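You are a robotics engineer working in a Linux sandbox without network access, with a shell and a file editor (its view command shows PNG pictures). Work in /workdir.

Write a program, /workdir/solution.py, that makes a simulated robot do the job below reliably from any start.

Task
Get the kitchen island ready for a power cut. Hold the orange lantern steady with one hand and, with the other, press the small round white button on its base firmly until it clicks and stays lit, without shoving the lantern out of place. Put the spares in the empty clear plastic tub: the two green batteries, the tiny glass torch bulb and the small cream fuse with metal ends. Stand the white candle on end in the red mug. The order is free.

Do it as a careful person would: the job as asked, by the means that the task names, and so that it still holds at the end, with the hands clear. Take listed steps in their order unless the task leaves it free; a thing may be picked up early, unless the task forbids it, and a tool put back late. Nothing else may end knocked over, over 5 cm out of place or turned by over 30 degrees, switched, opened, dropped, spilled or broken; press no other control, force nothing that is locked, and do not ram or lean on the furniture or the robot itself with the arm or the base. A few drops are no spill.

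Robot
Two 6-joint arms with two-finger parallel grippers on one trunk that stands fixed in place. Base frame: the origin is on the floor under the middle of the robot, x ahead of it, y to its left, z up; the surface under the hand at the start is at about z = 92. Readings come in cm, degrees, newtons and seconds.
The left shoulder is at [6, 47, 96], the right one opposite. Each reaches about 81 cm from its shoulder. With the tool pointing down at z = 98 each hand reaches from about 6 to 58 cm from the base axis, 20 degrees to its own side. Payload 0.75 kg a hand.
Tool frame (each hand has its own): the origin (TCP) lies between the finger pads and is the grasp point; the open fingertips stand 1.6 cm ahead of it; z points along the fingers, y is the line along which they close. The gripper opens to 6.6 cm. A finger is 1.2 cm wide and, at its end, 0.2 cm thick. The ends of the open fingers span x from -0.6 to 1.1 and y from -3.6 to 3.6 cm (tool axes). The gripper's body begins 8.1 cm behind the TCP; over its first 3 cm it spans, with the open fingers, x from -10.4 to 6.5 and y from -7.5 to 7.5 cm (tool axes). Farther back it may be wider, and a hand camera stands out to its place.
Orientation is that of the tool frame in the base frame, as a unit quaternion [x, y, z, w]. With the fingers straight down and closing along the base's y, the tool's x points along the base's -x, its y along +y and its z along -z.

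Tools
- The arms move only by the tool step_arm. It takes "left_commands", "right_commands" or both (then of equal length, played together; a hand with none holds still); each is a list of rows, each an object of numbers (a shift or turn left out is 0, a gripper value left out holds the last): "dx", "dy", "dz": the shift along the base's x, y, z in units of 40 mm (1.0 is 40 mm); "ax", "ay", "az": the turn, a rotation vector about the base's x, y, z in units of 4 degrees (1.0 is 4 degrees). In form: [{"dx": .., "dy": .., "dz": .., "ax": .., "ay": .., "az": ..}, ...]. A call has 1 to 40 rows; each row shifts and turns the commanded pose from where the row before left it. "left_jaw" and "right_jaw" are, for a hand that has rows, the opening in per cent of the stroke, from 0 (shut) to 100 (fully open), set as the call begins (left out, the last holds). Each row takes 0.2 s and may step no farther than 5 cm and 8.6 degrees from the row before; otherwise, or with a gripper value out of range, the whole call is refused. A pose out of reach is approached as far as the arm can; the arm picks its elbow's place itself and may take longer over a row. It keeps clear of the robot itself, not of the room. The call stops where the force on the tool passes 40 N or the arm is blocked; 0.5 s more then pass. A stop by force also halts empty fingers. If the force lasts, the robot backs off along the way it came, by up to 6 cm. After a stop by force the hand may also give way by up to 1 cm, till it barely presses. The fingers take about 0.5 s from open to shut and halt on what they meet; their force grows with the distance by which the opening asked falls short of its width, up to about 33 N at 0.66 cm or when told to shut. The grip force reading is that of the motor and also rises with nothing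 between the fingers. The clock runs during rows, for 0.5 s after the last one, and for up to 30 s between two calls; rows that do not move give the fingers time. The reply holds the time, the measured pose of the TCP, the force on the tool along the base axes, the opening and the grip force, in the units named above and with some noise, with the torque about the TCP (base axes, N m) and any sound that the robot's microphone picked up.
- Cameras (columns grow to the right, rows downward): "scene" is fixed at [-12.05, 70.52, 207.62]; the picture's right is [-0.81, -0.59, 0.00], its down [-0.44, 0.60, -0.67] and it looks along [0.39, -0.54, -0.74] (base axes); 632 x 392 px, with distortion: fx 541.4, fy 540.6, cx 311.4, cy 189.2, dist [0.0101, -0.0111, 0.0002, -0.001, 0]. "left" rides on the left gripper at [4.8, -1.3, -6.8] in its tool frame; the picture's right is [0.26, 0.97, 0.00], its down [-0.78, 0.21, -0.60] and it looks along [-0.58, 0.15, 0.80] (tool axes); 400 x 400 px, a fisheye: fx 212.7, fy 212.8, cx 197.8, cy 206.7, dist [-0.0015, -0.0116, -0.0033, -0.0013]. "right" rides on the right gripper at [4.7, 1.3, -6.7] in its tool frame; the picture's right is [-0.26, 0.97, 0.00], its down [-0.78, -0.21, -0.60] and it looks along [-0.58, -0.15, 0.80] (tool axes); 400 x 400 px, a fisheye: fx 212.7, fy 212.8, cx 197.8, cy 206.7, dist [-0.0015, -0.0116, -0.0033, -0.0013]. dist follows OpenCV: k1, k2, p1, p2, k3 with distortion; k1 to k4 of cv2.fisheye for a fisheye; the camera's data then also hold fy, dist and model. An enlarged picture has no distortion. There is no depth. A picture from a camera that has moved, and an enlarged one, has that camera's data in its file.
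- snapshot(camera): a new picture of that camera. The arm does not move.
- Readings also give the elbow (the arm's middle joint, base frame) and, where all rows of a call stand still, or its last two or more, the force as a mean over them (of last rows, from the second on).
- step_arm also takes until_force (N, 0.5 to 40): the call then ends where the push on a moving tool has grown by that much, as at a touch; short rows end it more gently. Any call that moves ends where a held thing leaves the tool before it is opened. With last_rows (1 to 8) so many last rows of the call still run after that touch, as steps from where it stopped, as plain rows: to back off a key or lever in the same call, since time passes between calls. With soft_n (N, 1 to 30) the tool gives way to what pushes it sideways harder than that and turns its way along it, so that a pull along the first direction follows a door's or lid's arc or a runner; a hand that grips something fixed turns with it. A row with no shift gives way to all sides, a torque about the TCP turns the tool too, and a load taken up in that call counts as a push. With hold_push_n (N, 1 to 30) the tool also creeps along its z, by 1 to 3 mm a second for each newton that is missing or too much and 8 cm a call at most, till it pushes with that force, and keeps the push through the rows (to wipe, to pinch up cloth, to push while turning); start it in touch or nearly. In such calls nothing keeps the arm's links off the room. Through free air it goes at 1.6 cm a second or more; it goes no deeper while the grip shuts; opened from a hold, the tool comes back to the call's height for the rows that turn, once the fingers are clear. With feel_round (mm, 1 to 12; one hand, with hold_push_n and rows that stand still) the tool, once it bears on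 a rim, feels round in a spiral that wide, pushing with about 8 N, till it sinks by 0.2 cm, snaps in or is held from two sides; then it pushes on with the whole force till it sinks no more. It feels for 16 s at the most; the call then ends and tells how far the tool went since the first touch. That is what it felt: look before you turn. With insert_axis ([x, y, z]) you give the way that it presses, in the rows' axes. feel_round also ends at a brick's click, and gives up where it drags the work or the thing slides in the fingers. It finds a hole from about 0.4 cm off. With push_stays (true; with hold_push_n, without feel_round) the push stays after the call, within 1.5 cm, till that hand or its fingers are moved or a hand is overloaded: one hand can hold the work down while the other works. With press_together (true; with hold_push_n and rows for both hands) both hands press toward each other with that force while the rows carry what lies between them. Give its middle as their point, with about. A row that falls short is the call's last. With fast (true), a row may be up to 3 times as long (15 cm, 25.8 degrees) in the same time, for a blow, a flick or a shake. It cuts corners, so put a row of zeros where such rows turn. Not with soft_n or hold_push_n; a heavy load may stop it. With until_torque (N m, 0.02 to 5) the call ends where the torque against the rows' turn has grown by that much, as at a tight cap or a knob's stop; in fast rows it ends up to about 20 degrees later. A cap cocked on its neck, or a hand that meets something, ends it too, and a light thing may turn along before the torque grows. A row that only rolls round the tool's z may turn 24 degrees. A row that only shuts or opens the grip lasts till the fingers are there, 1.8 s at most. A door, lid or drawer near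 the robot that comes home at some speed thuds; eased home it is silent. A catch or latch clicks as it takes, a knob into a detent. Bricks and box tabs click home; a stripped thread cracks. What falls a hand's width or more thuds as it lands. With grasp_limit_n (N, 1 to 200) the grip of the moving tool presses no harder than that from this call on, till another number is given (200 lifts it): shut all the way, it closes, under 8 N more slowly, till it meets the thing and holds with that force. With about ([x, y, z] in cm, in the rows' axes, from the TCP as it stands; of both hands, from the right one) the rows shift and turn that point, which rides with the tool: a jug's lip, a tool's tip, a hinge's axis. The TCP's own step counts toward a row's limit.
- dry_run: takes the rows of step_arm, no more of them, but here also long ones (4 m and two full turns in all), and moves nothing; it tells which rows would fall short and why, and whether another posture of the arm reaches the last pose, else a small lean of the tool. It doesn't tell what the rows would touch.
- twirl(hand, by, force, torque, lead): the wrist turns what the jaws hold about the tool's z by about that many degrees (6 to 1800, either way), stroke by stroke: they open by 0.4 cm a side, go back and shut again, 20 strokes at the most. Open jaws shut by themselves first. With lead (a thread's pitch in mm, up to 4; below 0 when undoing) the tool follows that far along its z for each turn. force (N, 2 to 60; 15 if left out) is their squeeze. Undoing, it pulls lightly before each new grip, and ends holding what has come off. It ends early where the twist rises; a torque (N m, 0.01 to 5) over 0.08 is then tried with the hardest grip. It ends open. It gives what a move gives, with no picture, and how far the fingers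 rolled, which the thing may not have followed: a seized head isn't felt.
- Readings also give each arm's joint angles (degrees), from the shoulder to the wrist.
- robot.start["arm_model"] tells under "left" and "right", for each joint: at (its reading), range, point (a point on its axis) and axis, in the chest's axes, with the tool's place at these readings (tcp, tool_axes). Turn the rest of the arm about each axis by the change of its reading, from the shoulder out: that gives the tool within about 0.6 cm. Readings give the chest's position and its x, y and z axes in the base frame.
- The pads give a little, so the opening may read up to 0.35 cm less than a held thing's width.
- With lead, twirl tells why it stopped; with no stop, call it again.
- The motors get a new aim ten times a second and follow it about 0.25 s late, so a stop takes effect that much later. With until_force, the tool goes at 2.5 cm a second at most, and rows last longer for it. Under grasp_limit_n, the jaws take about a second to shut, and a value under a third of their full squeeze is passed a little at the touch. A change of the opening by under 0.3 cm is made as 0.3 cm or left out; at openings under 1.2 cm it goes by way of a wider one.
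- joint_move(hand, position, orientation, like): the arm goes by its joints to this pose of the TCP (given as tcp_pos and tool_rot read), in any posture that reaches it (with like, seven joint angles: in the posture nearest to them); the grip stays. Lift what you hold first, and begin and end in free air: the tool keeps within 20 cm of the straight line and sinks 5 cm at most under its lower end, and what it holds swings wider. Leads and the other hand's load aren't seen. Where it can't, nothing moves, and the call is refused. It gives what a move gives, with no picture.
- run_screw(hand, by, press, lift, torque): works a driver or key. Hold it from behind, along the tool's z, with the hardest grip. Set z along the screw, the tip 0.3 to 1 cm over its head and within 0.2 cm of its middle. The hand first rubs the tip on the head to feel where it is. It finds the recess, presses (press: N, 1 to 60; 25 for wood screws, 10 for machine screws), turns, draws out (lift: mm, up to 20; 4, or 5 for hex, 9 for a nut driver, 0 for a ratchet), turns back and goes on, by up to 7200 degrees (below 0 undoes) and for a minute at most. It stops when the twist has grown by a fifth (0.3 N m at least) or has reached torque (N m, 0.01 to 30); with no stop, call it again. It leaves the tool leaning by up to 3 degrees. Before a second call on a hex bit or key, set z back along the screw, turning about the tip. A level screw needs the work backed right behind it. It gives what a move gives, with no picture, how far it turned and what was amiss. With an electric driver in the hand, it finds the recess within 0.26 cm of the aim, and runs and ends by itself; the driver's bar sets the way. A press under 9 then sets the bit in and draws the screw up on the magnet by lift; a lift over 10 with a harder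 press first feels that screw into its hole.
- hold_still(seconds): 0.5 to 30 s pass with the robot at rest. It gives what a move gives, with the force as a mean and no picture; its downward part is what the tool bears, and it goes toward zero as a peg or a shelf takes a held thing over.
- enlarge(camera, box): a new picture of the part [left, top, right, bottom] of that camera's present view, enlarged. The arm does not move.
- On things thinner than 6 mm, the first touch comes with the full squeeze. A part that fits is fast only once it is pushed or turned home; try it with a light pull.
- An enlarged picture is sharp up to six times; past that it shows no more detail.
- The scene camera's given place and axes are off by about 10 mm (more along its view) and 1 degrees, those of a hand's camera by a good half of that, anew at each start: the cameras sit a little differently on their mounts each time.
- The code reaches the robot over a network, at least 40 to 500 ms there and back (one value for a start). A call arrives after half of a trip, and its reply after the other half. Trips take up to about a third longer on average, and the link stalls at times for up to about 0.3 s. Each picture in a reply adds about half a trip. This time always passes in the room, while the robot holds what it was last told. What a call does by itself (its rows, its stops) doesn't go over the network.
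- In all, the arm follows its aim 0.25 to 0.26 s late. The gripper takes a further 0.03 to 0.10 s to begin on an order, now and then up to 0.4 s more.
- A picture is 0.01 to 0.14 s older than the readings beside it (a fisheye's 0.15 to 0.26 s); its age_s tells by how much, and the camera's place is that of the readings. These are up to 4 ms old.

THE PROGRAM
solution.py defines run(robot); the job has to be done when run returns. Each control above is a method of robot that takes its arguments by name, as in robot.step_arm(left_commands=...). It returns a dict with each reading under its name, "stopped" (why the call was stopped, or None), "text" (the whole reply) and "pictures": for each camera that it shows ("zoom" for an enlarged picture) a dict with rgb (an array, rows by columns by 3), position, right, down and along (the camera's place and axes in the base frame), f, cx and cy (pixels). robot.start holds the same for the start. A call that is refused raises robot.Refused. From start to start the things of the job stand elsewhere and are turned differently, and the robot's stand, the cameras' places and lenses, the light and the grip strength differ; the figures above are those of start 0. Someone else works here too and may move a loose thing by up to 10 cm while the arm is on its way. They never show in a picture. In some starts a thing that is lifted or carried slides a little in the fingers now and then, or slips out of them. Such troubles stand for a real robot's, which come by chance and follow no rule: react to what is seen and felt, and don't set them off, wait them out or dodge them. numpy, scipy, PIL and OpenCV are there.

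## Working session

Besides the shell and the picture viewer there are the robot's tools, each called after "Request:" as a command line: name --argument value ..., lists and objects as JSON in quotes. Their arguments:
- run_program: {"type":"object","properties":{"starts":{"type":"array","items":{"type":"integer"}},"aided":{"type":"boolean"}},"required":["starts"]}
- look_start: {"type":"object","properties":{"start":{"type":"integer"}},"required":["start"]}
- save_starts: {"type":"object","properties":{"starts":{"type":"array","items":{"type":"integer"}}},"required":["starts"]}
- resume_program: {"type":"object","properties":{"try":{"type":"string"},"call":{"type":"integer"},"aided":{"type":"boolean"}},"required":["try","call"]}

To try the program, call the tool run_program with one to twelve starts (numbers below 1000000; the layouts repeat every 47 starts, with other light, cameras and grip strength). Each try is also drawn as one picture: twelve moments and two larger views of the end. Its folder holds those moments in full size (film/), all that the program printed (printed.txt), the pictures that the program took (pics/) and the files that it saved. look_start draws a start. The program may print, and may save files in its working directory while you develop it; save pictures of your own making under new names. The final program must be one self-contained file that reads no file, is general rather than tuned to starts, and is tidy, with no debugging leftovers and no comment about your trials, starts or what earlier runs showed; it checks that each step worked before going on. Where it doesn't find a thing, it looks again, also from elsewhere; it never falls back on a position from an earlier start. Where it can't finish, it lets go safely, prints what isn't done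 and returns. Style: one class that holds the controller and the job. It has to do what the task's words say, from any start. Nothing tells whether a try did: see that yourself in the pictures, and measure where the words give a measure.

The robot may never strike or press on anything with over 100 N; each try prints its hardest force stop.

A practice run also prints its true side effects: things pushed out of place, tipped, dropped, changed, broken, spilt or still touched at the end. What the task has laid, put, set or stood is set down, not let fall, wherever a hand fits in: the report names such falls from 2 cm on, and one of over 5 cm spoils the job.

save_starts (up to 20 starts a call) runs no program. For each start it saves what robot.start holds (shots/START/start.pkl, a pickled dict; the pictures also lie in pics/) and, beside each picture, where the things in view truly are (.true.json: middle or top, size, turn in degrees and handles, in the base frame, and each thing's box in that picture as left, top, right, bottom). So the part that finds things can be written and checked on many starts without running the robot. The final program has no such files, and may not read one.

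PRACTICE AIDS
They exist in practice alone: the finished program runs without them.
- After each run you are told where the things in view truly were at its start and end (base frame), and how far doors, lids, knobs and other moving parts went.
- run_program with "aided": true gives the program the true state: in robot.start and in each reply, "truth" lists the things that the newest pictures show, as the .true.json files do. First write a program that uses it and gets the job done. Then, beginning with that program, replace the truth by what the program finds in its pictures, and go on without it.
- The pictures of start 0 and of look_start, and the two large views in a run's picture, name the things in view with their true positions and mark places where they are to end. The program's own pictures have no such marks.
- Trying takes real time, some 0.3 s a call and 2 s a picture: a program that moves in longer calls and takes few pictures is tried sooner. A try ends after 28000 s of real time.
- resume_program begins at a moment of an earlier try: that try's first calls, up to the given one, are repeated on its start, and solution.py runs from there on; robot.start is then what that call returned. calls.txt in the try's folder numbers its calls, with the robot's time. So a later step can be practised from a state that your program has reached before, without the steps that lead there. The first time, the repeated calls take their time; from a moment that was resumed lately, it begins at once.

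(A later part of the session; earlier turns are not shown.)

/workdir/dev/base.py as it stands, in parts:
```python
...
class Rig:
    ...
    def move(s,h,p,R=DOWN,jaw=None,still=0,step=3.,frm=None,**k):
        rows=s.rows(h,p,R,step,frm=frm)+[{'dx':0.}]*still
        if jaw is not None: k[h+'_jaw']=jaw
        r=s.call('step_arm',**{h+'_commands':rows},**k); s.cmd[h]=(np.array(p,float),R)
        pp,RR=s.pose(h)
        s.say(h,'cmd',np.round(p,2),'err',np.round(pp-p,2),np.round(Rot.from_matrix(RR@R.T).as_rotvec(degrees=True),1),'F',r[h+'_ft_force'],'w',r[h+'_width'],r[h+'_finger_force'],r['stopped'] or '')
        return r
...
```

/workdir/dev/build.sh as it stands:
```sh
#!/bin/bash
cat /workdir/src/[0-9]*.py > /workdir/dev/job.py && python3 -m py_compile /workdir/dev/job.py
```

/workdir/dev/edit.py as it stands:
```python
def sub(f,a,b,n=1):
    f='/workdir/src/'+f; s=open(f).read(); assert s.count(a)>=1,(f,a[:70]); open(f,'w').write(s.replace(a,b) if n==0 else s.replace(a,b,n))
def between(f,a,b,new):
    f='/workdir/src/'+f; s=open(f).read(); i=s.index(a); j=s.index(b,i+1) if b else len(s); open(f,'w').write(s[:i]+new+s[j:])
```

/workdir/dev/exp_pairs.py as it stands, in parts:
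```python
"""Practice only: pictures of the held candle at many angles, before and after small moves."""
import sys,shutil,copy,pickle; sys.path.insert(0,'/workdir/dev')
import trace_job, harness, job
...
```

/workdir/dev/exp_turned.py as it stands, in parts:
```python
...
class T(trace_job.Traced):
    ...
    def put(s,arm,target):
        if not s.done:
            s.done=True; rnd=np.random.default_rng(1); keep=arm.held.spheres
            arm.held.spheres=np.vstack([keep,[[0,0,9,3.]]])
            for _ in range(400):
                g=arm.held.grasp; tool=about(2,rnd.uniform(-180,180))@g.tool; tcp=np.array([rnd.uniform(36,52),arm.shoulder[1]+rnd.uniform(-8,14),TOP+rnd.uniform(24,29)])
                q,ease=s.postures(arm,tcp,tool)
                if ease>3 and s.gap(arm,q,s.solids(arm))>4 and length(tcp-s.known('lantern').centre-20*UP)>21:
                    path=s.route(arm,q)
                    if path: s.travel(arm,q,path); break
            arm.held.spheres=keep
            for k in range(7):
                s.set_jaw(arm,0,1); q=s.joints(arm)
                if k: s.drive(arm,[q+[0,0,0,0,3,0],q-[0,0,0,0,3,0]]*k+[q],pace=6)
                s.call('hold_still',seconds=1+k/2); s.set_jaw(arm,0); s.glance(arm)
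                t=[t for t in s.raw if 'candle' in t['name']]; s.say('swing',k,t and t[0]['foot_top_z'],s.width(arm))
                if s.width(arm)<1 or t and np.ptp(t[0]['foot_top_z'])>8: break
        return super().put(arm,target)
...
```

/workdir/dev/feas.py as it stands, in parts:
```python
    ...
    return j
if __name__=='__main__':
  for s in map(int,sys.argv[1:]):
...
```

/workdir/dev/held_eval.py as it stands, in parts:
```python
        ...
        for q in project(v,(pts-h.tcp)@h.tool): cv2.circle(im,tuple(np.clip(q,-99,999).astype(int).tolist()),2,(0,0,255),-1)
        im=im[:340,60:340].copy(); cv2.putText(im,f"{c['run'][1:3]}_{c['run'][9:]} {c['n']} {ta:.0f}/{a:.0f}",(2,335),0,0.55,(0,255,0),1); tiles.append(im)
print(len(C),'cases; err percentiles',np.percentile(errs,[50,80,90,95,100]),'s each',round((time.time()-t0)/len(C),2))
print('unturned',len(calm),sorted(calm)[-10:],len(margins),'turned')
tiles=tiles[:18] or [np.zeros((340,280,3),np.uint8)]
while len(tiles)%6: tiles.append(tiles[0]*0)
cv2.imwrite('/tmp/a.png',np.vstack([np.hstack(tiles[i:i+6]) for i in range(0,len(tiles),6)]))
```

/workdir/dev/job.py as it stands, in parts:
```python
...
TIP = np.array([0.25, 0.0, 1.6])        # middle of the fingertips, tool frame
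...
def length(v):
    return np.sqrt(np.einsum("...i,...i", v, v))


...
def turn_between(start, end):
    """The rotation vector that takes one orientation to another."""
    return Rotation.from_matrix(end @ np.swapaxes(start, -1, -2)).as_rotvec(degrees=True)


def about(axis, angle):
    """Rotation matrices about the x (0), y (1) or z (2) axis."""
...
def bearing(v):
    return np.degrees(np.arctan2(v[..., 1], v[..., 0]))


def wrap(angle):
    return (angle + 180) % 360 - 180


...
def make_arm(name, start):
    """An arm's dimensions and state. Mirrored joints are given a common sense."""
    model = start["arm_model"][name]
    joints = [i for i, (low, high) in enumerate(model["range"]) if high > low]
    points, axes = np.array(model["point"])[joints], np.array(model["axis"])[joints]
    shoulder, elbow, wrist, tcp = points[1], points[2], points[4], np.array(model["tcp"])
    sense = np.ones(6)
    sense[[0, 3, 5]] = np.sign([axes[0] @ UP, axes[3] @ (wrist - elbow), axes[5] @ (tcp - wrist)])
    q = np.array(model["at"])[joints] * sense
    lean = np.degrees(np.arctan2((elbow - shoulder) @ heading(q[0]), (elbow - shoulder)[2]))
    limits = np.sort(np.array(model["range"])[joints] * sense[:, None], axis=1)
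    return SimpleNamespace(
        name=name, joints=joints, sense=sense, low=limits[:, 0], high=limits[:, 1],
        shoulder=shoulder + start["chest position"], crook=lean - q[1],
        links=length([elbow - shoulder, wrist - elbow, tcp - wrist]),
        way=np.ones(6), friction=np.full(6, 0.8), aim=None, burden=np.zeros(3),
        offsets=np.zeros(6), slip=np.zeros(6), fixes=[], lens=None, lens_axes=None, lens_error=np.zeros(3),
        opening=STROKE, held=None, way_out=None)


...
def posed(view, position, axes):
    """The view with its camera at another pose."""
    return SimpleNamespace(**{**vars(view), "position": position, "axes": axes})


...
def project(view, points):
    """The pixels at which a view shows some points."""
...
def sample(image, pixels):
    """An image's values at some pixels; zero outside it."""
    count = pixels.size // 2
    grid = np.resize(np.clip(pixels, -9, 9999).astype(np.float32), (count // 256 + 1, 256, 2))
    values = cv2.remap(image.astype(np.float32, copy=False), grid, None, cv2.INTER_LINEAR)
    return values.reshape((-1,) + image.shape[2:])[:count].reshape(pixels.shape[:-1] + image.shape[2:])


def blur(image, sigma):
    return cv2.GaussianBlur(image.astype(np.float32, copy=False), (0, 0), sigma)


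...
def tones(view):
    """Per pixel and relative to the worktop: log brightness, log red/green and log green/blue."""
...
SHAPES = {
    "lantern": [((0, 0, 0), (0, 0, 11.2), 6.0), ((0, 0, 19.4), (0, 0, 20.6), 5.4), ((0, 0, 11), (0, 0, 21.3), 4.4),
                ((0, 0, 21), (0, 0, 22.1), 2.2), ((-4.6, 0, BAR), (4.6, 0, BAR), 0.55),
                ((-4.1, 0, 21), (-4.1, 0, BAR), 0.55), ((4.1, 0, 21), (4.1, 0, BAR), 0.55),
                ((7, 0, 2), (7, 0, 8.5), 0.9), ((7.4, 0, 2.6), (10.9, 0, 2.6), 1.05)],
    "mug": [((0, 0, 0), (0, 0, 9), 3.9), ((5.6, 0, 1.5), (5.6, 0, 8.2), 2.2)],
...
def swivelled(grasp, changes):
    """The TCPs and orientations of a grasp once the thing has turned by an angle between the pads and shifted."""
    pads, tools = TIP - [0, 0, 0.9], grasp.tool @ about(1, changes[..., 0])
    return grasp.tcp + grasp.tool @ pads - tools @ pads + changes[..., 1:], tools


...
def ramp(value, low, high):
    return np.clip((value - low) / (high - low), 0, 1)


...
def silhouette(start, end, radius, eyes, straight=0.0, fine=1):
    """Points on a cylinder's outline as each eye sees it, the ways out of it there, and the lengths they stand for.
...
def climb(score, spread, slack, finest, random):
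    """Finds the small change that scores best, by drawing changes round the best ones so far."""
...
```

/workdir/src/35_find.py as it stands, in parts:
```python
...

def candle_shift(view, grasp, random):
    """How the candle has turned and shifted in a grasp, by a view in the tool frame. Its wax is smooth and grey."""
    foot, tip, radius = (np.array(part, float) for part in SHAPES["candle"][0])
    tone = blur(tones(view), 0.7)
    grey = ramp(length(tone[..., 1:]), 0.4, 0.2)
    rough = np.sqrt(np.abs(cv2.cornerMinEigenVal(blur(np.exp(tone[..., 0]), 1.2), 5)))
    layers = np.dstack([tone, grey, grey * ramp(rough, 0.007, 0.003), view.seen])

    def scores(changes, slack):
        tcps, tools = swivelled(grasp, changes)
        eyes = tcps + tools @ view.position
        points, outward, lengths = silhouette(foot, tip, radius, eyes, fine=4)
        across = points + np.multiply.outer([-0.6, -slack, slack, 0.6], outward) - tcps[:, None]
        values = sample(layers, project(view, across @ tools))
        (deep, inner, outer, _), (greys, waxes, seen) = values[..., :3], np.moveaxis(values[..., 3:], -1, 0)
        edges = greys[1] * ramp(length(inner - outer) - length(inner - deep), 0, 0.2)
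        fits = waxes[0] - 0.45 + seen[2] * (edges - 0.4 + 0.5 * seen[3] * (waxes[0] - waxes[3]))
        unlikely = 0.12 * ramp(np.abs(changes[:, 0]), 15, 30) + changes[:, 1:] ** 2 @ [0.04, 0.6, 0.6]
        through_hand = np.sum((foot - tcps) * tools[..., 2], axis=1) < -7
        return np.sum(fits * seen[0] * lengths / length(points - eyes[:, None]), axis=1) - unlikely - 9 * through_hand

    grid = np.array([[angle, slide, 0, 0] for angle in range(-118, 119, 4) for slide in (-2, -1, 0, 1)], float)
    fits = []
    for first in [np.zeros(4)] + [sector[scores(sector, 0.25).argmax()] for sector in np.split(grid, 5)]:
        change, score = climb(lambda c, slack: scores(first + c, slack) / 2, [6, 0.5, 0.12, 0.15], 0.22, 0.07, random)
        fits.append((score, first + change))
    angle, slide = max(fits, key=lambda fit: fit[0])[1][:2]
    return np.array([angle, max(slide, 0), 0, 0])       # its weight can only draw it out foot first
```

```bash
cd /workdir; cat > dev/pair_eval.py <<'E'
import sys,glob,pickle,time,os; sys.path.insert(0,'/workdir/dev')
import job
from job import *
np.set_printoptions(suppress=True,linewidth=200,precision=1)
P=dict(base=0.45,edge=0.4,out=0.5,ch=1.0,och=0.5,lo=0.04,hi=0.1,prior=0.12,swing=1)
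for a in sys.argv[1:]:
    if '=' in a: k,v=a.split('='); P[k]=float(v)
def proto(view, later, grasp, random):
    foot, tip, radius = (np.array(part, float) for part in SHAPES["candle"][0])
    tone = blur(tones(view), 0.7)
    grey = ramp(length(tone[..., 1:]), 0.4, 0.2)
    rough = np.sqrt(np.abs(cv2.cornerMinEigenVal(blur(np.exp(tone[..., 0]), 1.2), 5)))
    change = np.subtract(*(np.log(blur(each.rgb, 1).mean(2) + 25) for each in (view, later)))
    stirred = ramp(blur(np.abs(change - np.median(change[view.seen > 0])), 1.2), P['lo'], P['hi'])
    layers = np.dstack([tone, grey, grey * ramp(rough, 0.007, 0.003), stirred, view.seen]).astype(np.float32)
    def scores(changes, slack):
        tcps, tools = swivelled(grasp, changes)
        eyes = tcps + tools @ view.position
        points, outward, lengths = silhouette(foot, tip, radius, eyes, fine=4)
        across = points + np.multiply.outer([-0.6, -slack, slack, 0.6], outward) - tcps[:, None]
        values = sample(layers, project(view, across @ tools))
        (deep, inner, outer, _), (greys, waxes, stirs, seen) = values[..., :3], np.moveaxis(values[..., 3:], -1, 0)
        edges = greys[1] * ramp(length(inner - outer) - length(inner - deep), 0, 0.2)
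        fits = waxes[0] - P['base'] - P['ch']*stirs[0] + seen[2] * ((1-stirs[0])*edges - P['edge'] + seen[3] * (P['out'] * (waxes[0] - waxes[3]) + P['och']*(stirs[3]-stirs[0])))
        unlikely = P['prior'] * ramp(np.abs(changes[:, 0]), 15, 30) + changes[:, 1:] ** 2 @ [0.04, 0.6, 0.6]
        through_hand = np.sum((foot - tcps) * tools[..., 2], axis=1) < -7
        return np.sum(fits * seen[0] * lengths / length(points - eyes[:, None]), axis=1) - unlikely - 9 * through_hand
    grid = np.array([[angle, slide, 0, 0] for angle in range(-178, 179, 4) for slide in (-2, -1, 0, 1)], float)
    fits = []
    for first in [np.zeros(4)] + [sector[scores(sector, 0.25).argmax()] for sector in np.split(grid, 9)]:
        change, score = climb(lambda c, slack: scores(first + c, slack) / 2, [6, 0.5, 0.12, 0.15], 0.22, 0.07, random)
        fits.append((score, first + change))
    proto.fits=fits
    angle, slide = max(fits, key=lambda fit: fit[0])[1][:2]
    return np.array([angle, max(slide, 0), 0, 0])
def load():
    C=[]
    for f in sorted(glob.glob('/workdir/runs/*/pairs.pkl')):
        for c in pickle.load(open(f,'rb')): c['run']=f.split('/')[-2]; C.append(c)
    return C
def true_angle(c):
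    p,R=c['pose']; t=[t for t in c['raw'] if 'candle' in t['name']]
    if not t: return None
    t=t[0]; a=np.arange(-180,180,.5)
    w=about(1,a)@c['tool'][0]; piv=TIP-[0,0,.9]; reach=(c['tcp']+c['tool']@piv)[0]; cen=p+(piv-reach*w)@R.T; ez=np.abs((w@R.T)[:,2])
    e=length(cen-t['centre'])**2/.7**2+(16*ez+2.1*np.sqrt(1-ez**2)-np.ptp(t['foot_top_z']))**2/.4**2
    return a[e.argmin()]
if __name__=='__main__':
    C=load(); tiles=[]; errs=[]; t0=time.time(); calm=[]; margins=[]
    for c in C:
        ta=true_angle(c)
        if ta is None: print('no truth',c['run'],c['n']); continue
        v=posed(c['views'][0],c['lens'],c['lens_axes']); g=SimpleNamespace(tcp=c['tcp'],tool=c['tool'])
        f=job.candle_shift if '-j' in sys.argv else proto
        sh=f(v,c['views'][int(P['swing'])],g,np.random.default_rng(0)); t,R=swivelled(g,sh); h=SimpleNamespace(tcp=t,tool=R)
        a=turn_between(g.tool.T,h.tool.T)[1]; e=wrap(a-ta); errs.append(abs(e)); foot=bearing((about(1,ta)@-c['tool'][0])[[2,0]])
        m=np.nan
        if f is proto:
            ang=np.array([turn_between(g.tool.T,swivelled(g,x[1])[1].T)[1] for x in proto.fits]); sc=np.array([x[0] for x in proto.fits]); ok=np.abs(wrap(ang-ta))<20
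            m=(sc[ok].max() if ok.any() else -9)-sc[~ok].max(); margins.append(m)
        if abs(ta)<10: calm.append(round(abs(a)))
        if abs(e)>13 or '-v' in sys.argv or m<float(P.get('m',-9)):
            print(c['run'],c['n'],f'true {ta:.0f} (foot {foot:.0f}) est {a:.0f} slide {sh[1]:.1f} margin {m:.2f}')
            im=np.ascontiguousarray(v.rgb[...,::-1]).copy(); im[...,0][v.seen==0]=120
            pts=silhouette(np.array([-8,0,1.05]),np.array([8,0,1.05]),1.05,(h.tcp+h.tool@v.position)[None],0,3)[0][0]
            for q in project(v,(pts-h.tcp)@h.tool): cv2.circle(im,tuple(np.clip(q,-99,999).astype(int).tolist()),2,(0,0,255),-1)
            im=im[:340,60:340].copy(); cv2.putText(im,f"{c['run'][9:]} {c['n']} {ta:.0f}/{a:.0f}",(2,335),0,0.55,(0,255,0),1); tiles.append(im)
    print(len(errs),'cases; err percentiles',np.percentile(errs,[50,80,90,95,100]),'gross',int(np.sum(np.array(errs)>20)),'s each',round((time.time()-t0)/len(C),2))
    print('unturned',len(calm),sorted(calm)[-10:],'least margins',np.sort(margins)[:12].round(2).tolist())
    tiles=tiles[:18] or [np.zeros((340,280,3),np.uint8)]
    while len(tiles)%6: tiles.append(tiles[0]*0)
    cv2.imwrite('/tmp/a.png',np.vstack([np.hstack(tiles[i:i+6]) for i in range(0,len(tiles),6)]))
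E
python3 dev/pair_eval.py
```

```text
039_start300 79 true 116 (foot 29) est -151 slide 0.0 margin -0.04
039_start300 114 true 30 (foot -57) est -24 slide 0.8 margin -0.00
039_start300 120 true 40 (foot -48) est 16 slide 1.1 margin -0.04
039_start300 137 true 35 (foot -52) est -4 slide 0.9 margin -0.07
039_start302 79 true 58 (foot -29) est -10 slide 1.3 margin -0.04
039_start302 96 true 64 (foot -24) est -9 slide 1.6 margin -0.06
039_start302 120 true 69 (foot -18) est -150 slide 0.3 margin -0.07
039_start312 61 true -108 (foot -46) est -127 slide 0.0 margin 0.11
039_start312 113 true -106 (foot -44) est -171 slide 0.9 margin -0.19
039_start313 70 true 12 (foot -75) est -2 slide 0.0 margin 0.48
039_start314 79 true -41 (foot 46) est -16 slide 1.1 margin -0.03
039_start315 87 true -98 (foot -20) est -112 slide 0.0 margin 0.10
039_start315 104 true -96 (foot -18) est -111 slide 0.0 margin 0.11
039_start315 132 true -86 (foot -8) est 163 slide 0.6 margin -0.07
88 cases; err percentiles [  2.6  10.3  24.   67.  141.4] gross 10 s each 0.49
unturned 28 [1, 2, 2, 2, 3, 3, 3, 3, 5, 5] least margins [-0.19, -0.07, -0.07, -0.07, -0.06, -0.04, -0.04, -0.04, -0.03, -0.0, 0.04, 0.07]
```

View /tmp/a.png

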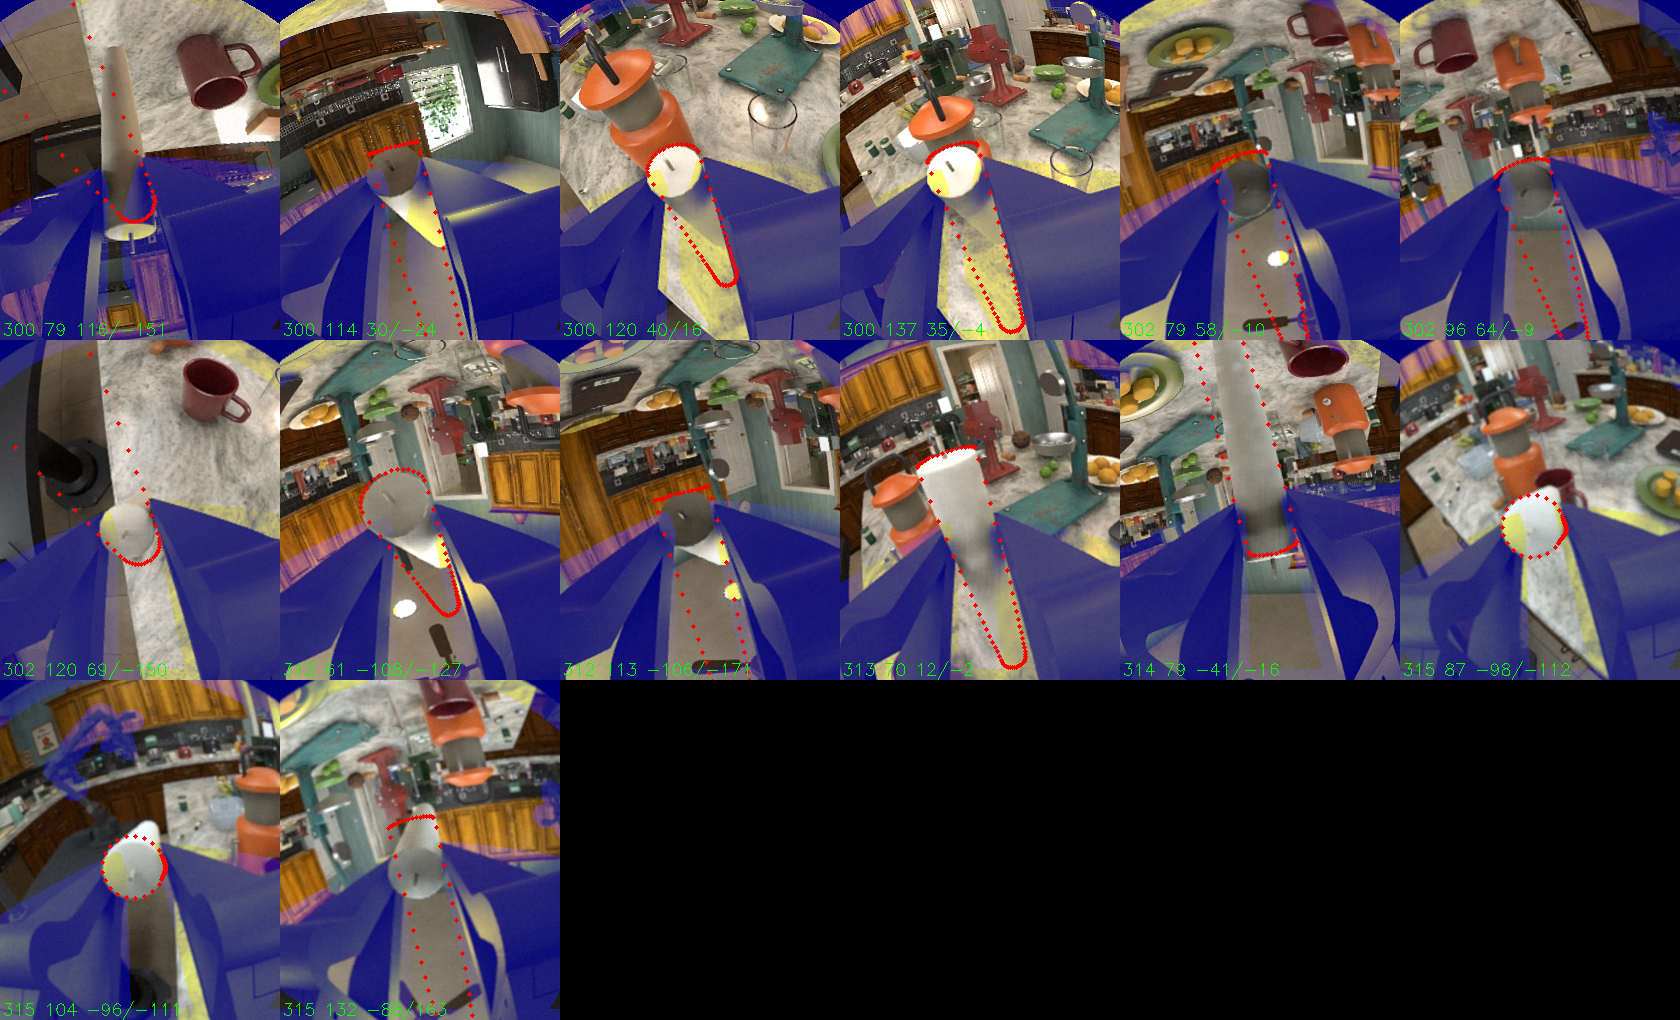

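```bash
cd /workdir; (for a in "base=0.8 edge=0.05" "base=0.95 edge=-0.1" "base=0.8 edge=0.05 prior=0.04"; do echo "== $a"; python3 dev/pair_eval.py $a; done > /tmp/o1.txt &) ; for a in "base=0.8 edge=0.3 prior=0.06" "base=0.95 edge=0.1 prior=0.06" "base=0.8 edge=0.05 swing=2 prior=0.06"; do echo "== $a"; python3 dev/pair_eval.py $a; done; sleep 5; cat /tmp/o1.txt
```

```text
== base=0.8 edge=0.3 prior=0.06
039_start300 79 true 116 (foot 29) est -141 slide 0.0 margin -0.03
039_start300 114 true 30 (foot -57) est 51 slide 0.6 margin -0.00
039_start300 120 true 40 (foot -48) est 25 slide 1.1 margin 0.06
039_start300 137 true 35 (foot -52) est -4 slide 0.9 margin -0.00
039_start302 120 true 69 (foot -18) est 55 slide 1.3 margin 0.12
039_start311 101 true 2 (foot 50) est -176 slide 0.0 margin -0.01
039_start312 113 true -106 (foot -44) est -145 slide 0.8 margin -0.10
039_start313 70 true 12 (foot -75) est -1 slide 0.0 margin 0.36
039_start314 79 true -41 (foot 46) est 18 slide 0.8 margin -0.01
039_start315 81 true -99 (foot -20) est -112 slide 0.0 margin 0.23
039_start315 87 true -98 (foot -20) est -112 slide 0.0 margin 0.71
039_start315 98 true -98 (foot -19) est -111 slide 0.0 margin 0.53
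039_start315 104 true -96 (foot -18) est -111 slide 0.0 margin 0.09
88 cases; err percentiles [  2.6   8.1  13.9  31.9 178.4] gross 6 s each 0.51
unturned 28 [2, 2, 2, 2, 2, 3, 3, 4, 4, 176] least margins [-0.1, -0.03, -0.01, -0.01, -0.0, -0.0, 0.02, 0.06, 0.06, 0.08, 0.08, 0.09]
== base=0.95 edge=0.1 prior=0.06
039_start300 79 true 116 (foot 29) est -143 slide 0.0 margin -0.03
039_start300 114 true 30 (foot -57) est 50 slide 0.6 margin -0.00
039_start300 137 true 35 (foot -52) est 49 slide 0.6 margin 0.01
039_start302 120 true 69 (foot -18) est 55 slide 1.3 margin 0.10
039_start313 70 true 12 (foot -75) est -1 slide 0.0 margin 0.36
039_start314 79 true -41 (foot 46) est 18 slide 0.8 margin -0.01
039_start315 81 true -99 (foot -20) est -112 slide 0.0 margin 0.23
039_start315 87 true -98 (foot -20) est -112 slide 0.0 margin 0.76
039_start315 98 true -98 (foot -19) est -111 slide 0.0 margin 0.48
039_start315 104 true -96 (foot -18) est -112 slide 0.0 margin 0.12
88 cases; err percentiles [  2.3   7.3  13.3  14.2 100. ] gross 3 s each 0.6
unturned 28 [2, 2, 2, 2, 2, 3, 4, 4, 4, 4] least margins [-0.03, -0.01, -0.0, 0.0, 0.01, 0.01, 0.02, 0.07, 0.08, 0.08, 0.09, 0.1]
== base=0.8 edge=0.05 swing=2 prior=0.06
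039_start300 79 true 116 (foot 29) est -144 slide 0.0 margin -0.09
039_start300 114 true 30 (foot -57) est 52 slide 0.7 margin -0.02
039_start300 120 true 40 (foot -48) est 23 slide 1.1 margin 0.02
039_start302 120 true 69 (foot -18) est 55 slide 1.1 margin 0.31
039_start312 61 true -108 (foot -46) est -128 slide 0.0 margin 0.07
039_start312 113 true -106 (foot -44) est -134 slide 0.6 margin -0.07
039_start313 70 true 12 (foot -75) est -3 slide 0.0 margin 0.51
039_start315 81 true -99 (foot -20) est -113 slide 0.0 margin 0.59
039_start315 87 true -98 (foot -20) est -112 slide 0.0 margin 0.10
039_start315 98 true -98 (foot -19) est -111 slide 0.0 margin 0.62
039_start315 104 true -96 (foot -18) est -111 slide 0.0 margin 0.56
039_start315 132 true -86 (foot -8) est -110 slide 0.2 margin -0.03
88 cases; err percentiles [ 2.6  8.5 13.8 18.4 99.3] gross 4 s each 0.56
unturned 28 [1, 2, 2, 2, 2, 3, 4, 4, 4, 6] least margins [-0.09, -0.07, -0.03, -0.02, 0.02, 0.03, 0.04, 0.07, 0.07, 0.08, 0.1, 0.11]
== base=0.8 edge=0.05
039_start300 79 true 116 (foot 29) est -140 slide 0.0 margin -0.06
039_start300 114 true 30 (foot -57) est -15 slide 0.8 margin -0.01
039_start300 120 true 40 (foot -48) est 17 slide 1.1 margin -0.01
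039_start300 137 true 35 (foot -52) est 15 slide 0.7 margin -0.04
039_start302 120 true 69 (foot -18) est -150 slide 0.3 margin -0.01
039_start312 113 true -106 (foot -44) est -145 slide 0.8 margin -0.17
039_start313 70 true 12 (foot -75) est -1 slide 0.0 margin 0.49
039_start313 87 true 4 (foot -84) est 17 slide 0.0 margin 0.50
039_start315 81 true -99 (foot -20) est -112 slide 0.0 margin 0.39
039_start315 87 true -98 (foot -20) est -112 slide 0.0 margin 0.11
039_start315 98 true -98 (foot -19) est -111 slide 0.0 margin 0.41
039_start315 104 true -96 (foot -18) est -111 slide 0.0 margin 0.10
039_start315 132 true -86 (foot -8) est 163 slide 0.6 margin -0.01
88 cases; err percentiles [  2.5   8.4  13.6  32.8 141.4] gross 7 s each 0.49
unturned 28 [2, 2, 2, 2, 2, 3, 3, 5, 5, 17] least margins [-0.17, -0.06, -0.04, -0.01, -0.01, -0.01, -0.01, 0.04, 0.07, 0.08, 0.09, 0.09]
== base=0.95 edge=-0.1
039_start300 79 true 116 (foot 29) est -151 slide 0.0 margin -0.01
039_start300 114 true 30 (foot -57) est 51 slide 0.6 margin -0.02
039_start300 120 true 40 (foot -48) est 20 slide 1.1 margin 0.01
039_start302 120 true 69 (foot -18) est 55 slide 1.3 margin 0.01
039_start313 70 true 12 (foot -75) est -1 slide 0.0 margin 0.46
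039_start313 87 true 4 (foot -84) est 17 slide 0.0 margin 0.48
039_start315 81 true -99 (foot -20) est -112 slide 0.0 margin 0.42
039_start315 87 true -98 (foot -20) est -113 slide 0.0 margin 0.10
039_start315 104 true -96 (foot -18) est -111 slide 0.0 margin 0.11
88 cases; err percentiles [ 2.5  8.4 12.6 14.1 92.1] gross 2 s each 0.59
unturned 28 [2, 2, 2, 3, 3, 4, 4, 4, 5, 17] least margins [-0.02, -0.01, 0.01, 0.01, 0.03, 0.03, 0.03, 0.08, 0.09, 0.09, 0.09, 0.1]
== base=0.8 edge=0.05 prior=0.04
039_start300 79 true 116 (foot 29) est -140 slide 0.0 margin -0.06
039_start300 114 true 30 (foot -57) est 51 slide 0.6 margin -0.01
039_start300 137 true 35 (foot -52) est 16 slide 0.7 margin 0.01
039_start302 120 true 69 (foot -18) est -150 slide 0.3 margin -0.01
039_start312 113 true -106 (foot -44) est -145 slide 0.8 margin -0.17
039_start313 70 true 12 (foot -75) est -1 slide 0.0 margin 0.45
039_start314 79 true -41 (foot 46) est 18 slide 0.8 margin -0.01
039_start315 81 true -99 (foot -20) est -112 slide 0.0 margin 0.39
039_start315 87 true -98 (foot -20) est -112 slide 0.0 margin 0.11
039_start315 98 true -98 (foot -19) est -111 slide 0.0 margin 0.41
039_start315 104 true -96 (foot -18) est -111 slide 0.0 margin 0.10
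039_start315 132 true -86 (foot -8) est 163 slide 0.6 margin -0.01
88 cases; err percentiles [  2.5   8.2  13.4  32.1 141.4] gross 6 s each 0.6
unturned 28 [2, 2, 2, 2, 2, 2, 3, 3, 5, 5] least margins [-0.17, -0.06, -0.01, -0.01, -0.01, -0.01, 0.01, 0.03, 0.08, 0.09, 0.09, 0.1]
```

```bash
cd /workdir; python3 - <<'E'
s=open('dev/pair_eval.py').read()
s=s.replace("if abs(ta)<10: calm.append(round(abs(a)))","if abs(ta)<10: calm.append(round(abs(a))); cm.append((round(m,2),c['run'][9:],c['n'],round(foot)))")
s=s.replace("calm=[];","calm=[]; cm=[];")
s=s.replace("    tiles=tiles[:18]","    print('unturned margins',[(float(a),*b) for a,*b in sorted(cm)[:8]])\n    tiles=tiles[:18]")
open('dev/pair_eval.py','w').write(s)
E
(for a in "base=0.9 edge=0 prior=0.06 swing=2" "base=0.9 edge=0 prior=0.06 och=1 ch=0.7" ; do echo "== $a"; python3 dev/pair_eval.py $a|tail -3; done > /tmp/o1.txt &) ; for a in "base=0.9 edge=0 prior=0.06 lo=0.05 hi=0.15" "base=0.9 edge=0 prior=0.06 m=0.09"; do echo "== $a"; python3 dev/pair_eval.py $a|tail -3; done; sleep 5; cat /tmp/o1.txt;  python3 dev/pair_eval.py base=0.9 edge=0 prior=0.06 m=0.1
```

```text
== base=0.9 edge=0 prior=0.06 lo=0.05 hi=0.15
88 cases; err percentiles [  2.6   8.   13.   14.6 140.7] gross 4 s each 0.6
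unturned 28 [2, 2, 2, 2, 2, 2, 3, 4, 5, 17] least margins [-0.06, -0.03, -0.01, -0.01, 0.02, 0.05, 0.06, 0.08, 0.09, 0.09, 0.1, 0.1]
unturned margins [(0.08, '311', 101, 50), (0.14, '313', 98, -81), (0.15, '311', 119, 50), (0.18, '313', 104, -79), (0.23, '302', 51, -86), (0.25, '300', 50, -88), (0.28, '308', 47, 80), (0.28, '311', 136, 50)]
== base=0.9 edge=0 prior=0.06 m=0.09
88 cases; err percentiles [ 2.4  7.8 12.6 14.4 92.6] gross 4 s each 0.63
unturned 28 [2, 2, 2, 2, 2, 3, 4, 4, 4, 5] least margins [-0.06, -0.05, -0.03, -0.01, 0.02, 0.03, 0.04, 0.05, 0.07, 0.08, 0.08, 0.1]
unturned margins [(0.05, '311', 101, 50), (0.11, '313', 98, -81), (0.12, '311', 119, 50), (0.2, '313', 104, -79), (0.21, '300', 50, -88), (0.29, '302', 51, -86), (0.3, '311', 136, 50), (0.4, '313', 115, -87)]
== base=0.9 edge=0 prior=0.06 swing=2
88 cases; err percentiles [ 2.8  8.5 13.8 18.1 98.5] gross 4 s each 0.58
unturned 28 [2, 2, 2, 2, 3, 3, 4, 5, 6, 6] least margins [-0.08, -0.05, -0.04, -0.02, 0.02, 0.03, 0.04, 0.06, 0.09, 0.09, 0.1, 0.12]
unturned margins [(0.04, '313', 98, -81), (0.1, '311', 101, 50), (0.19, '302', 51, -86), (0.2, '300', 50, -88), (0.22, '311', 119, 50), (0.29, '313', 115, -87), (0.32, '308', 47, 80), (0.46, '313', 53, -81)]
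== base=0.9 edge=0 prior=0.06 och=1 ch=0.7
88 cases; err percentiles [  2.4   8.4  13.2  14.5 141.5] gross 4 s each 0.62
unturned 28 [2, 2, 2, 2, 3, 3, 3, 3, 4, 17] least margins [-0.14, -0.07, -0.04, -0.0, 0.03, 0.04, 0.05, 0.06, 0.08, 0.1, 0.1, 0.11]
unturned margins [(0.15, '311', 101, 50), (0.15, '313', 104, -79), (0.24, '313', 98, -81), (0.27, '311', 119, 50), (0.29, '300', 50, -88), (0.3, '302', 51, -86), (0.4, '311', 136, 50), (0.44, '311', 72, 51)]
039_start300 79 true 116 (foot 29) est -151 slide 0.0 margin -0.03
039_start300 114 true 30 (foot -57) est 51 slide 0.6 margin -0.01
039_start300 120 true 40 (foot -48) est 50 slide 0.5 margin 0.08
039_start300 131 true 30 (foot -57) est 30 slide 0.5 margin 0.07
039_start300 137 true 35 (foot -52) est 46 slide 0.0 margin 0.04
039_start302 120 true 69 (foot -18) est 55 slide 1.3 margin 0.03
039_start311 101 true 2 (foot 50) est 5 slide 0.0 margin 0.05
039_start312 113 true -106 (foot -44) est -133 slide 0.6 margin -0.06
039_start313 70 true 12 (foot -75) est -1 slide 0.0 margin 0.39
039_start314 79 true -41 (foot 46) est 18 slide 0.8 margin -0.05
039_start315 81 true -99 (foot -20) est -113 slide 0.0 margin 0.36
039_start315 87 true -98 (foot -20) est -112 slide 0.0 margin 0.11
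039_start315 104 true -96 (foot -18) est -111 slide 0.0 margin 0.10
039_start315 121 true -88 (foot -9) est -90 slide 0.9 margin 0.08
039_start315 132 true -86 (foot -8) est -86 slide 0.0 margin 0.02
88 cases; err percentiles [ 2.4  7.8 12.6 14.4 92.6] gross 4 s each 0.59
unturned 28 [2, 2, 2, 2, 2, 3, 4, 4, 4, 5] least margins [-0.06, -0.05, -0.03, -0.01, 0.02, 0.03, 0.04, 0.05, 0.07, 0.08, 0.08, 0.1]
unturned margins [(0.05, '311', 101, 50), (0.11, '313', 98, -81), (0.12, '311', 119, 50), (0.2, '313', 104, -79), (0.21, '300', 50, -88), (0.29, '302', 51, -86), (0.3, '311', 136, 50), (0.4, '313', 115, -87)]
```

View /tmp/a.png

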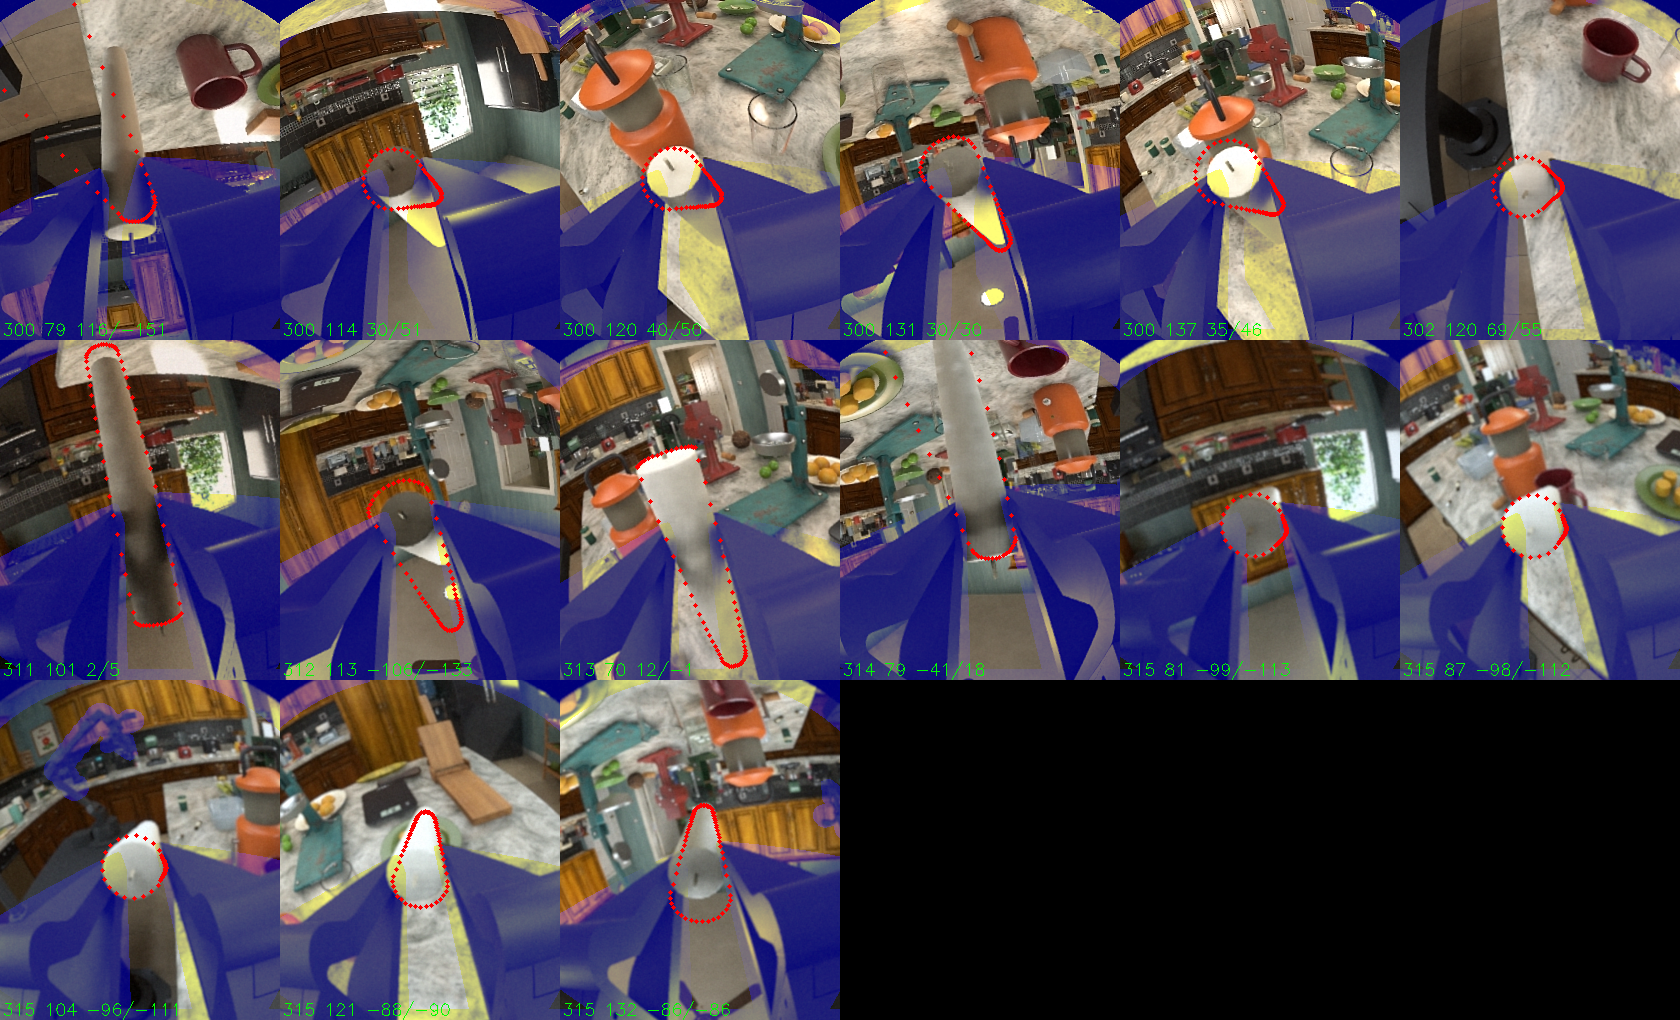

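```bash
cd /workdir; PYTHONPATH=dev python3 - <<'E'
from edit import sub, between
between('35_find.py','def candle_shift(',None,'''def candle_shift(view, later, grasp, random):
    """How the candle has turned and shifted in a grasp, by a view in the tool frame and one after a small move.

    Its wax is smooth and grey, and it stays still in the picture while the room moves.
    """
    foot, tip, radius = (np.array(part, float) for part in SHAPES["candle"][0])
    tone = blur(tones(view), 0.7)
    grey = ramp(length(tone[..., 1:]), 0.4, 0.2)
    smooth = ramp(np.sqrt(np.abs(cv2.cornerMinEigenVal(blur(np.exp(tone[..., 0]), 1.2), 5))), 0.007, 0.003)
    change = np.subtract(*(np.log(blur(each.rgb, 1).mean(2) + 25) for each in (view, later)))
    stirred = ramp(blur(np.abs(change - np.median(change[view.seen > 0])), 1.2), 0.04, 0.1)
    layers = np.dstack([tone, grey * (1 - stirred), grey * smooth - stirred, view.seen])

    def scores(changes, slack):
        tcps, tools = swivelled(grasp, changes)
        eyes = tcps + tools @ view.position
        points, outward, lengths = silhouette(foot, tip, radius, eyes, fine=4)
        across = points + np.multiply.outer([-0.6, -slack, slack, 0.6], outward) - tcps[:, None]
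        values = sample(layers, project(view, across @ tools))
        (deep, inner, outer, _), (calm, waxes, seen) = values[..., :3], np.moveaxis(values[..., 3:], -1, 0)
        edges = calm[0] * ramp(length(inner - outer) - length(inner - deep), 0, 0.2)
        fits = waxes[0] - 0.9 + seen[2] * (edges + 0.5 * seen[3] * (waxes[0] - waxes[3]))
        unlikely = 0.12 * ramp(np.abs(changes[:, 0]), 15, 30) + changes[:, 1:] ** 2 @ [0.04, 0.6, 0.6]
        through_hand = np.sum((foot - tcps) * tools[..., 2], axis=1) < -7
        return np.sum(fits * seen[0] * lengths / length(points - eyes[:, None]), axis=1) - unlikely - 9 * through_hand

    grid = np.array([[angle, slide, 0, 0] for angle in range(-178, 179, 4) for slide in (-2, -1, 0, 1)], float)
    fits = []
    for first in [np.zeros(4)] + [sector[scores(sector, 0.25).argmax()] for sector in np.split(grid, 9)]:
        change, score = climb(lambda c, slack: scores(first + c, slack) / 2, [6, 0.5, 0.12, 0.15], 0.22, 0.07, random)
        fits.append((score, first + change))
    angle, slide = max(fits, key=lambda fit: fit[0])[1][:2]
    return np.array([angle, max(slide, 0), 0, 0])       # its weight can only draw it out foot first
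''')
E
bash dev/build.sh; python3 dev/pair_eval.py -j; grep -h "candle shift" runs/037_*/log.txt runs/038_*/log.txt | head -40; grep -B3 -A12 "candle shift" runs/038_start308/log.txt | head -90
```

```text
039_start300 79 true 116 (foot 29) est -141 slide 0.0 margin nan
039_start300 114 true 30 (foot -57) est -14 slide 0.9 margin nan
039_start300 120 true 40 (foot -48) est 17 slide 1.1 margin nan
039_start302 120 true 69 (foot -18) est -150 slide 0.3 margin nan
039_start313 70 true 12 (foot -75) est -1 slide 0.0 margin nan
039_start313 87 true 4 (foot -84) est 17 slide 0.0 margin nan
039_start315 81 true -99 (foot -20) est -113 slide 0.0 margin nan
039_start315 87 true -98 (foot -20) est -113 slide 0.0 margin nan
039_start315 104 true -96 (foot -18) est -111 slide 0.0 margin nan
88 cases; err percentiles [  2.4   8.1  12.6  14.5 141.3] gross 4 s each 0.58
unturned 28 [2, 2, 2, 2, 3, 4, 4, 4, 5, 17] least margins []
unturned margins [(nan, '300', 50, -88), (nan, '302', 51, -86), (nan, '308', 47, 80), (nan, '311', 72, 51), (nan, '311', 83, 51), (nan, '311', 89, 50), (nan, '311', 101, 50), (nan, '311', 107, 49)]
      candle shift [-109.6    0.3    0.     0. ]
      candle shift [0.9 0.  0.  0. ]
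      candle shift [-17.3   0.    0.    0. ]
      candle shift [-136.4    0.     0.     0. ]
      candle shift [-34.1   0.2   0.    0. ]
      candle shift [-0.6  0.4  0.   0. ]
      candle shift [11.9  0.   0.   0. ]
      candle shift [1.7 0.  0.  0. ]
      candle shift [-5.4  0.   0.   0. ]
      candle shift [-25.   0.   0.   0.]
      candle shift [2.1 0.  0.  0. ]
      candle shift [-102.6    0.     0.     0. ]
      candle shift [0.6 0.  0.  0. ]
      candle shift [-3.7  0.1  0.   0. ]
  54    104s  put right mug
  54    104s   plan right 1 grasps -> mug 3.6 at [ 52.08 -35.76   8.6 ] z [0.05 1.   0.02] roll 0.00
  57    111s   confirm mug(52.0,-36.8,0.0,-163) -> mug(52.0,-36.8,0.0,-163) 0.13 UNREG err(-0.5,0.1,1) z4.5 t0
      candle shift [-5.4  0.   0.   0. ]
  66    121s   lowered [ 0.13  0.13 -0.86] width 1.96
  66    121s   release right 6.6
  67    123s    jaw right 6.6 -> 6.61 F 0.1 tip [ 52.18 -35.74  12.67] z [0.05 1.   0.02] q [ -13.   30.   90.   86.   99. -119.]
  70    128s  check_delivery mug
  74    139s   confirm mug(52.0,-36.8,0.0,-163) -> mug(51.7,-37.0,0.0,-164) 0.86 reg err(-0.8,-0.1,0) z4.5 t0
  74    139s   detect standing candle ('standing candle(52.7,-38.3,0.0,-180)', 0.58, 'err(-1.0,0.4,109) z8.5 t76')
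  74    139s   shows_inside standing candle(52.7,-38.3,0.0,-180) True err(-1.0,0.4,109) z8.5 t76
  74    139s recover
  76    141s  detect lantern ('lantern(53.4,-26.7,0.0,163)', 0.71, 'err(-0.3,-0.2,-0) z13.4 t0')
  76    141s  detect mug None
  76    141s unload
RESULT True True
```

```bash
cd /workdir; for p in "0.12 * ramp(np.abs(changes[:, 0]), 5, 10)" "0.08 * ramp(np.abs(changes[:, 0]), 5, 10)"; do PYTHONPATH=dev python3 - "$p" <<'E'
import re,sys
s=open('src/35_find.py').read()
s=re.sub(r"unlikely = .*? \+ changes",lambda m:"unlikely = "+sys.argv[1]+" + changes",s); open('src/35_find.py','w').write(s)
E
bash dev/build.sh; echo "$p"; python3 dev/pair_eval.py -j | head -n -1; done
```

```text
0.12 * ramp(np.abs(changes[:, 0]), 5, 10)
039_start300 79 true 116 (foot 29) est -141 slide 0.0 margin nan
039_start302 120 true 69 (foot -18) est -150 slide 0.3 margin nan
039_start313 70 true 12 (foot -75) est -1 slide 0.0 margin nan
039_start314 79 true -41 (foot 46) est 18 slide 0.8 margin nan
039_start315 81 true -99 (foot -20) est -113 slide 0.0 margin nan
039_start315 87 true -98 (foot -20) est -113 slide 0.0 margin nan
039_start315 104 true -96 (foot -18) est -111 slide 0.0 margin nan
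88 cases; err percentiles [  2.6   7.3  11.4  14.  141.3] gross 3 s each 0.69
unturned 28 [2, 2, 2, 2, 2, 2, 3, 4, 4, 4] least margins []
0.08 * ramp(np.abs(changes[:, 0]), 5, 10)
039_start300 79 true 116 (foot 29) est -141 slide 0.0 margin nan
039_start302 120 true 69 (foot -18) est -150 slide 0.3 margin nan
039_start313 70 true 12 (foot -75) est -1 slide 0.0 margin nan
039_start314 79 true -41 (foot 46) est 18 slide 0.8 margin nan
039_start315 81 true -99 (foot -20) est -113 slide 0.0 margin nan
039_start315 87 true -98 (foot -20) est -113 slide 0.0 margin nan
039_start315 104 true -96 (foot -18) est -111 slide 0.0 margin nan
88 cases; err percentiles [  2.5   7.2  11.4  14.  141.3] gross 3 s each 0.72
unturned 28 [2, 2, 2, 2, 2, 2, 4, 4, 4, 5] least margins []
```

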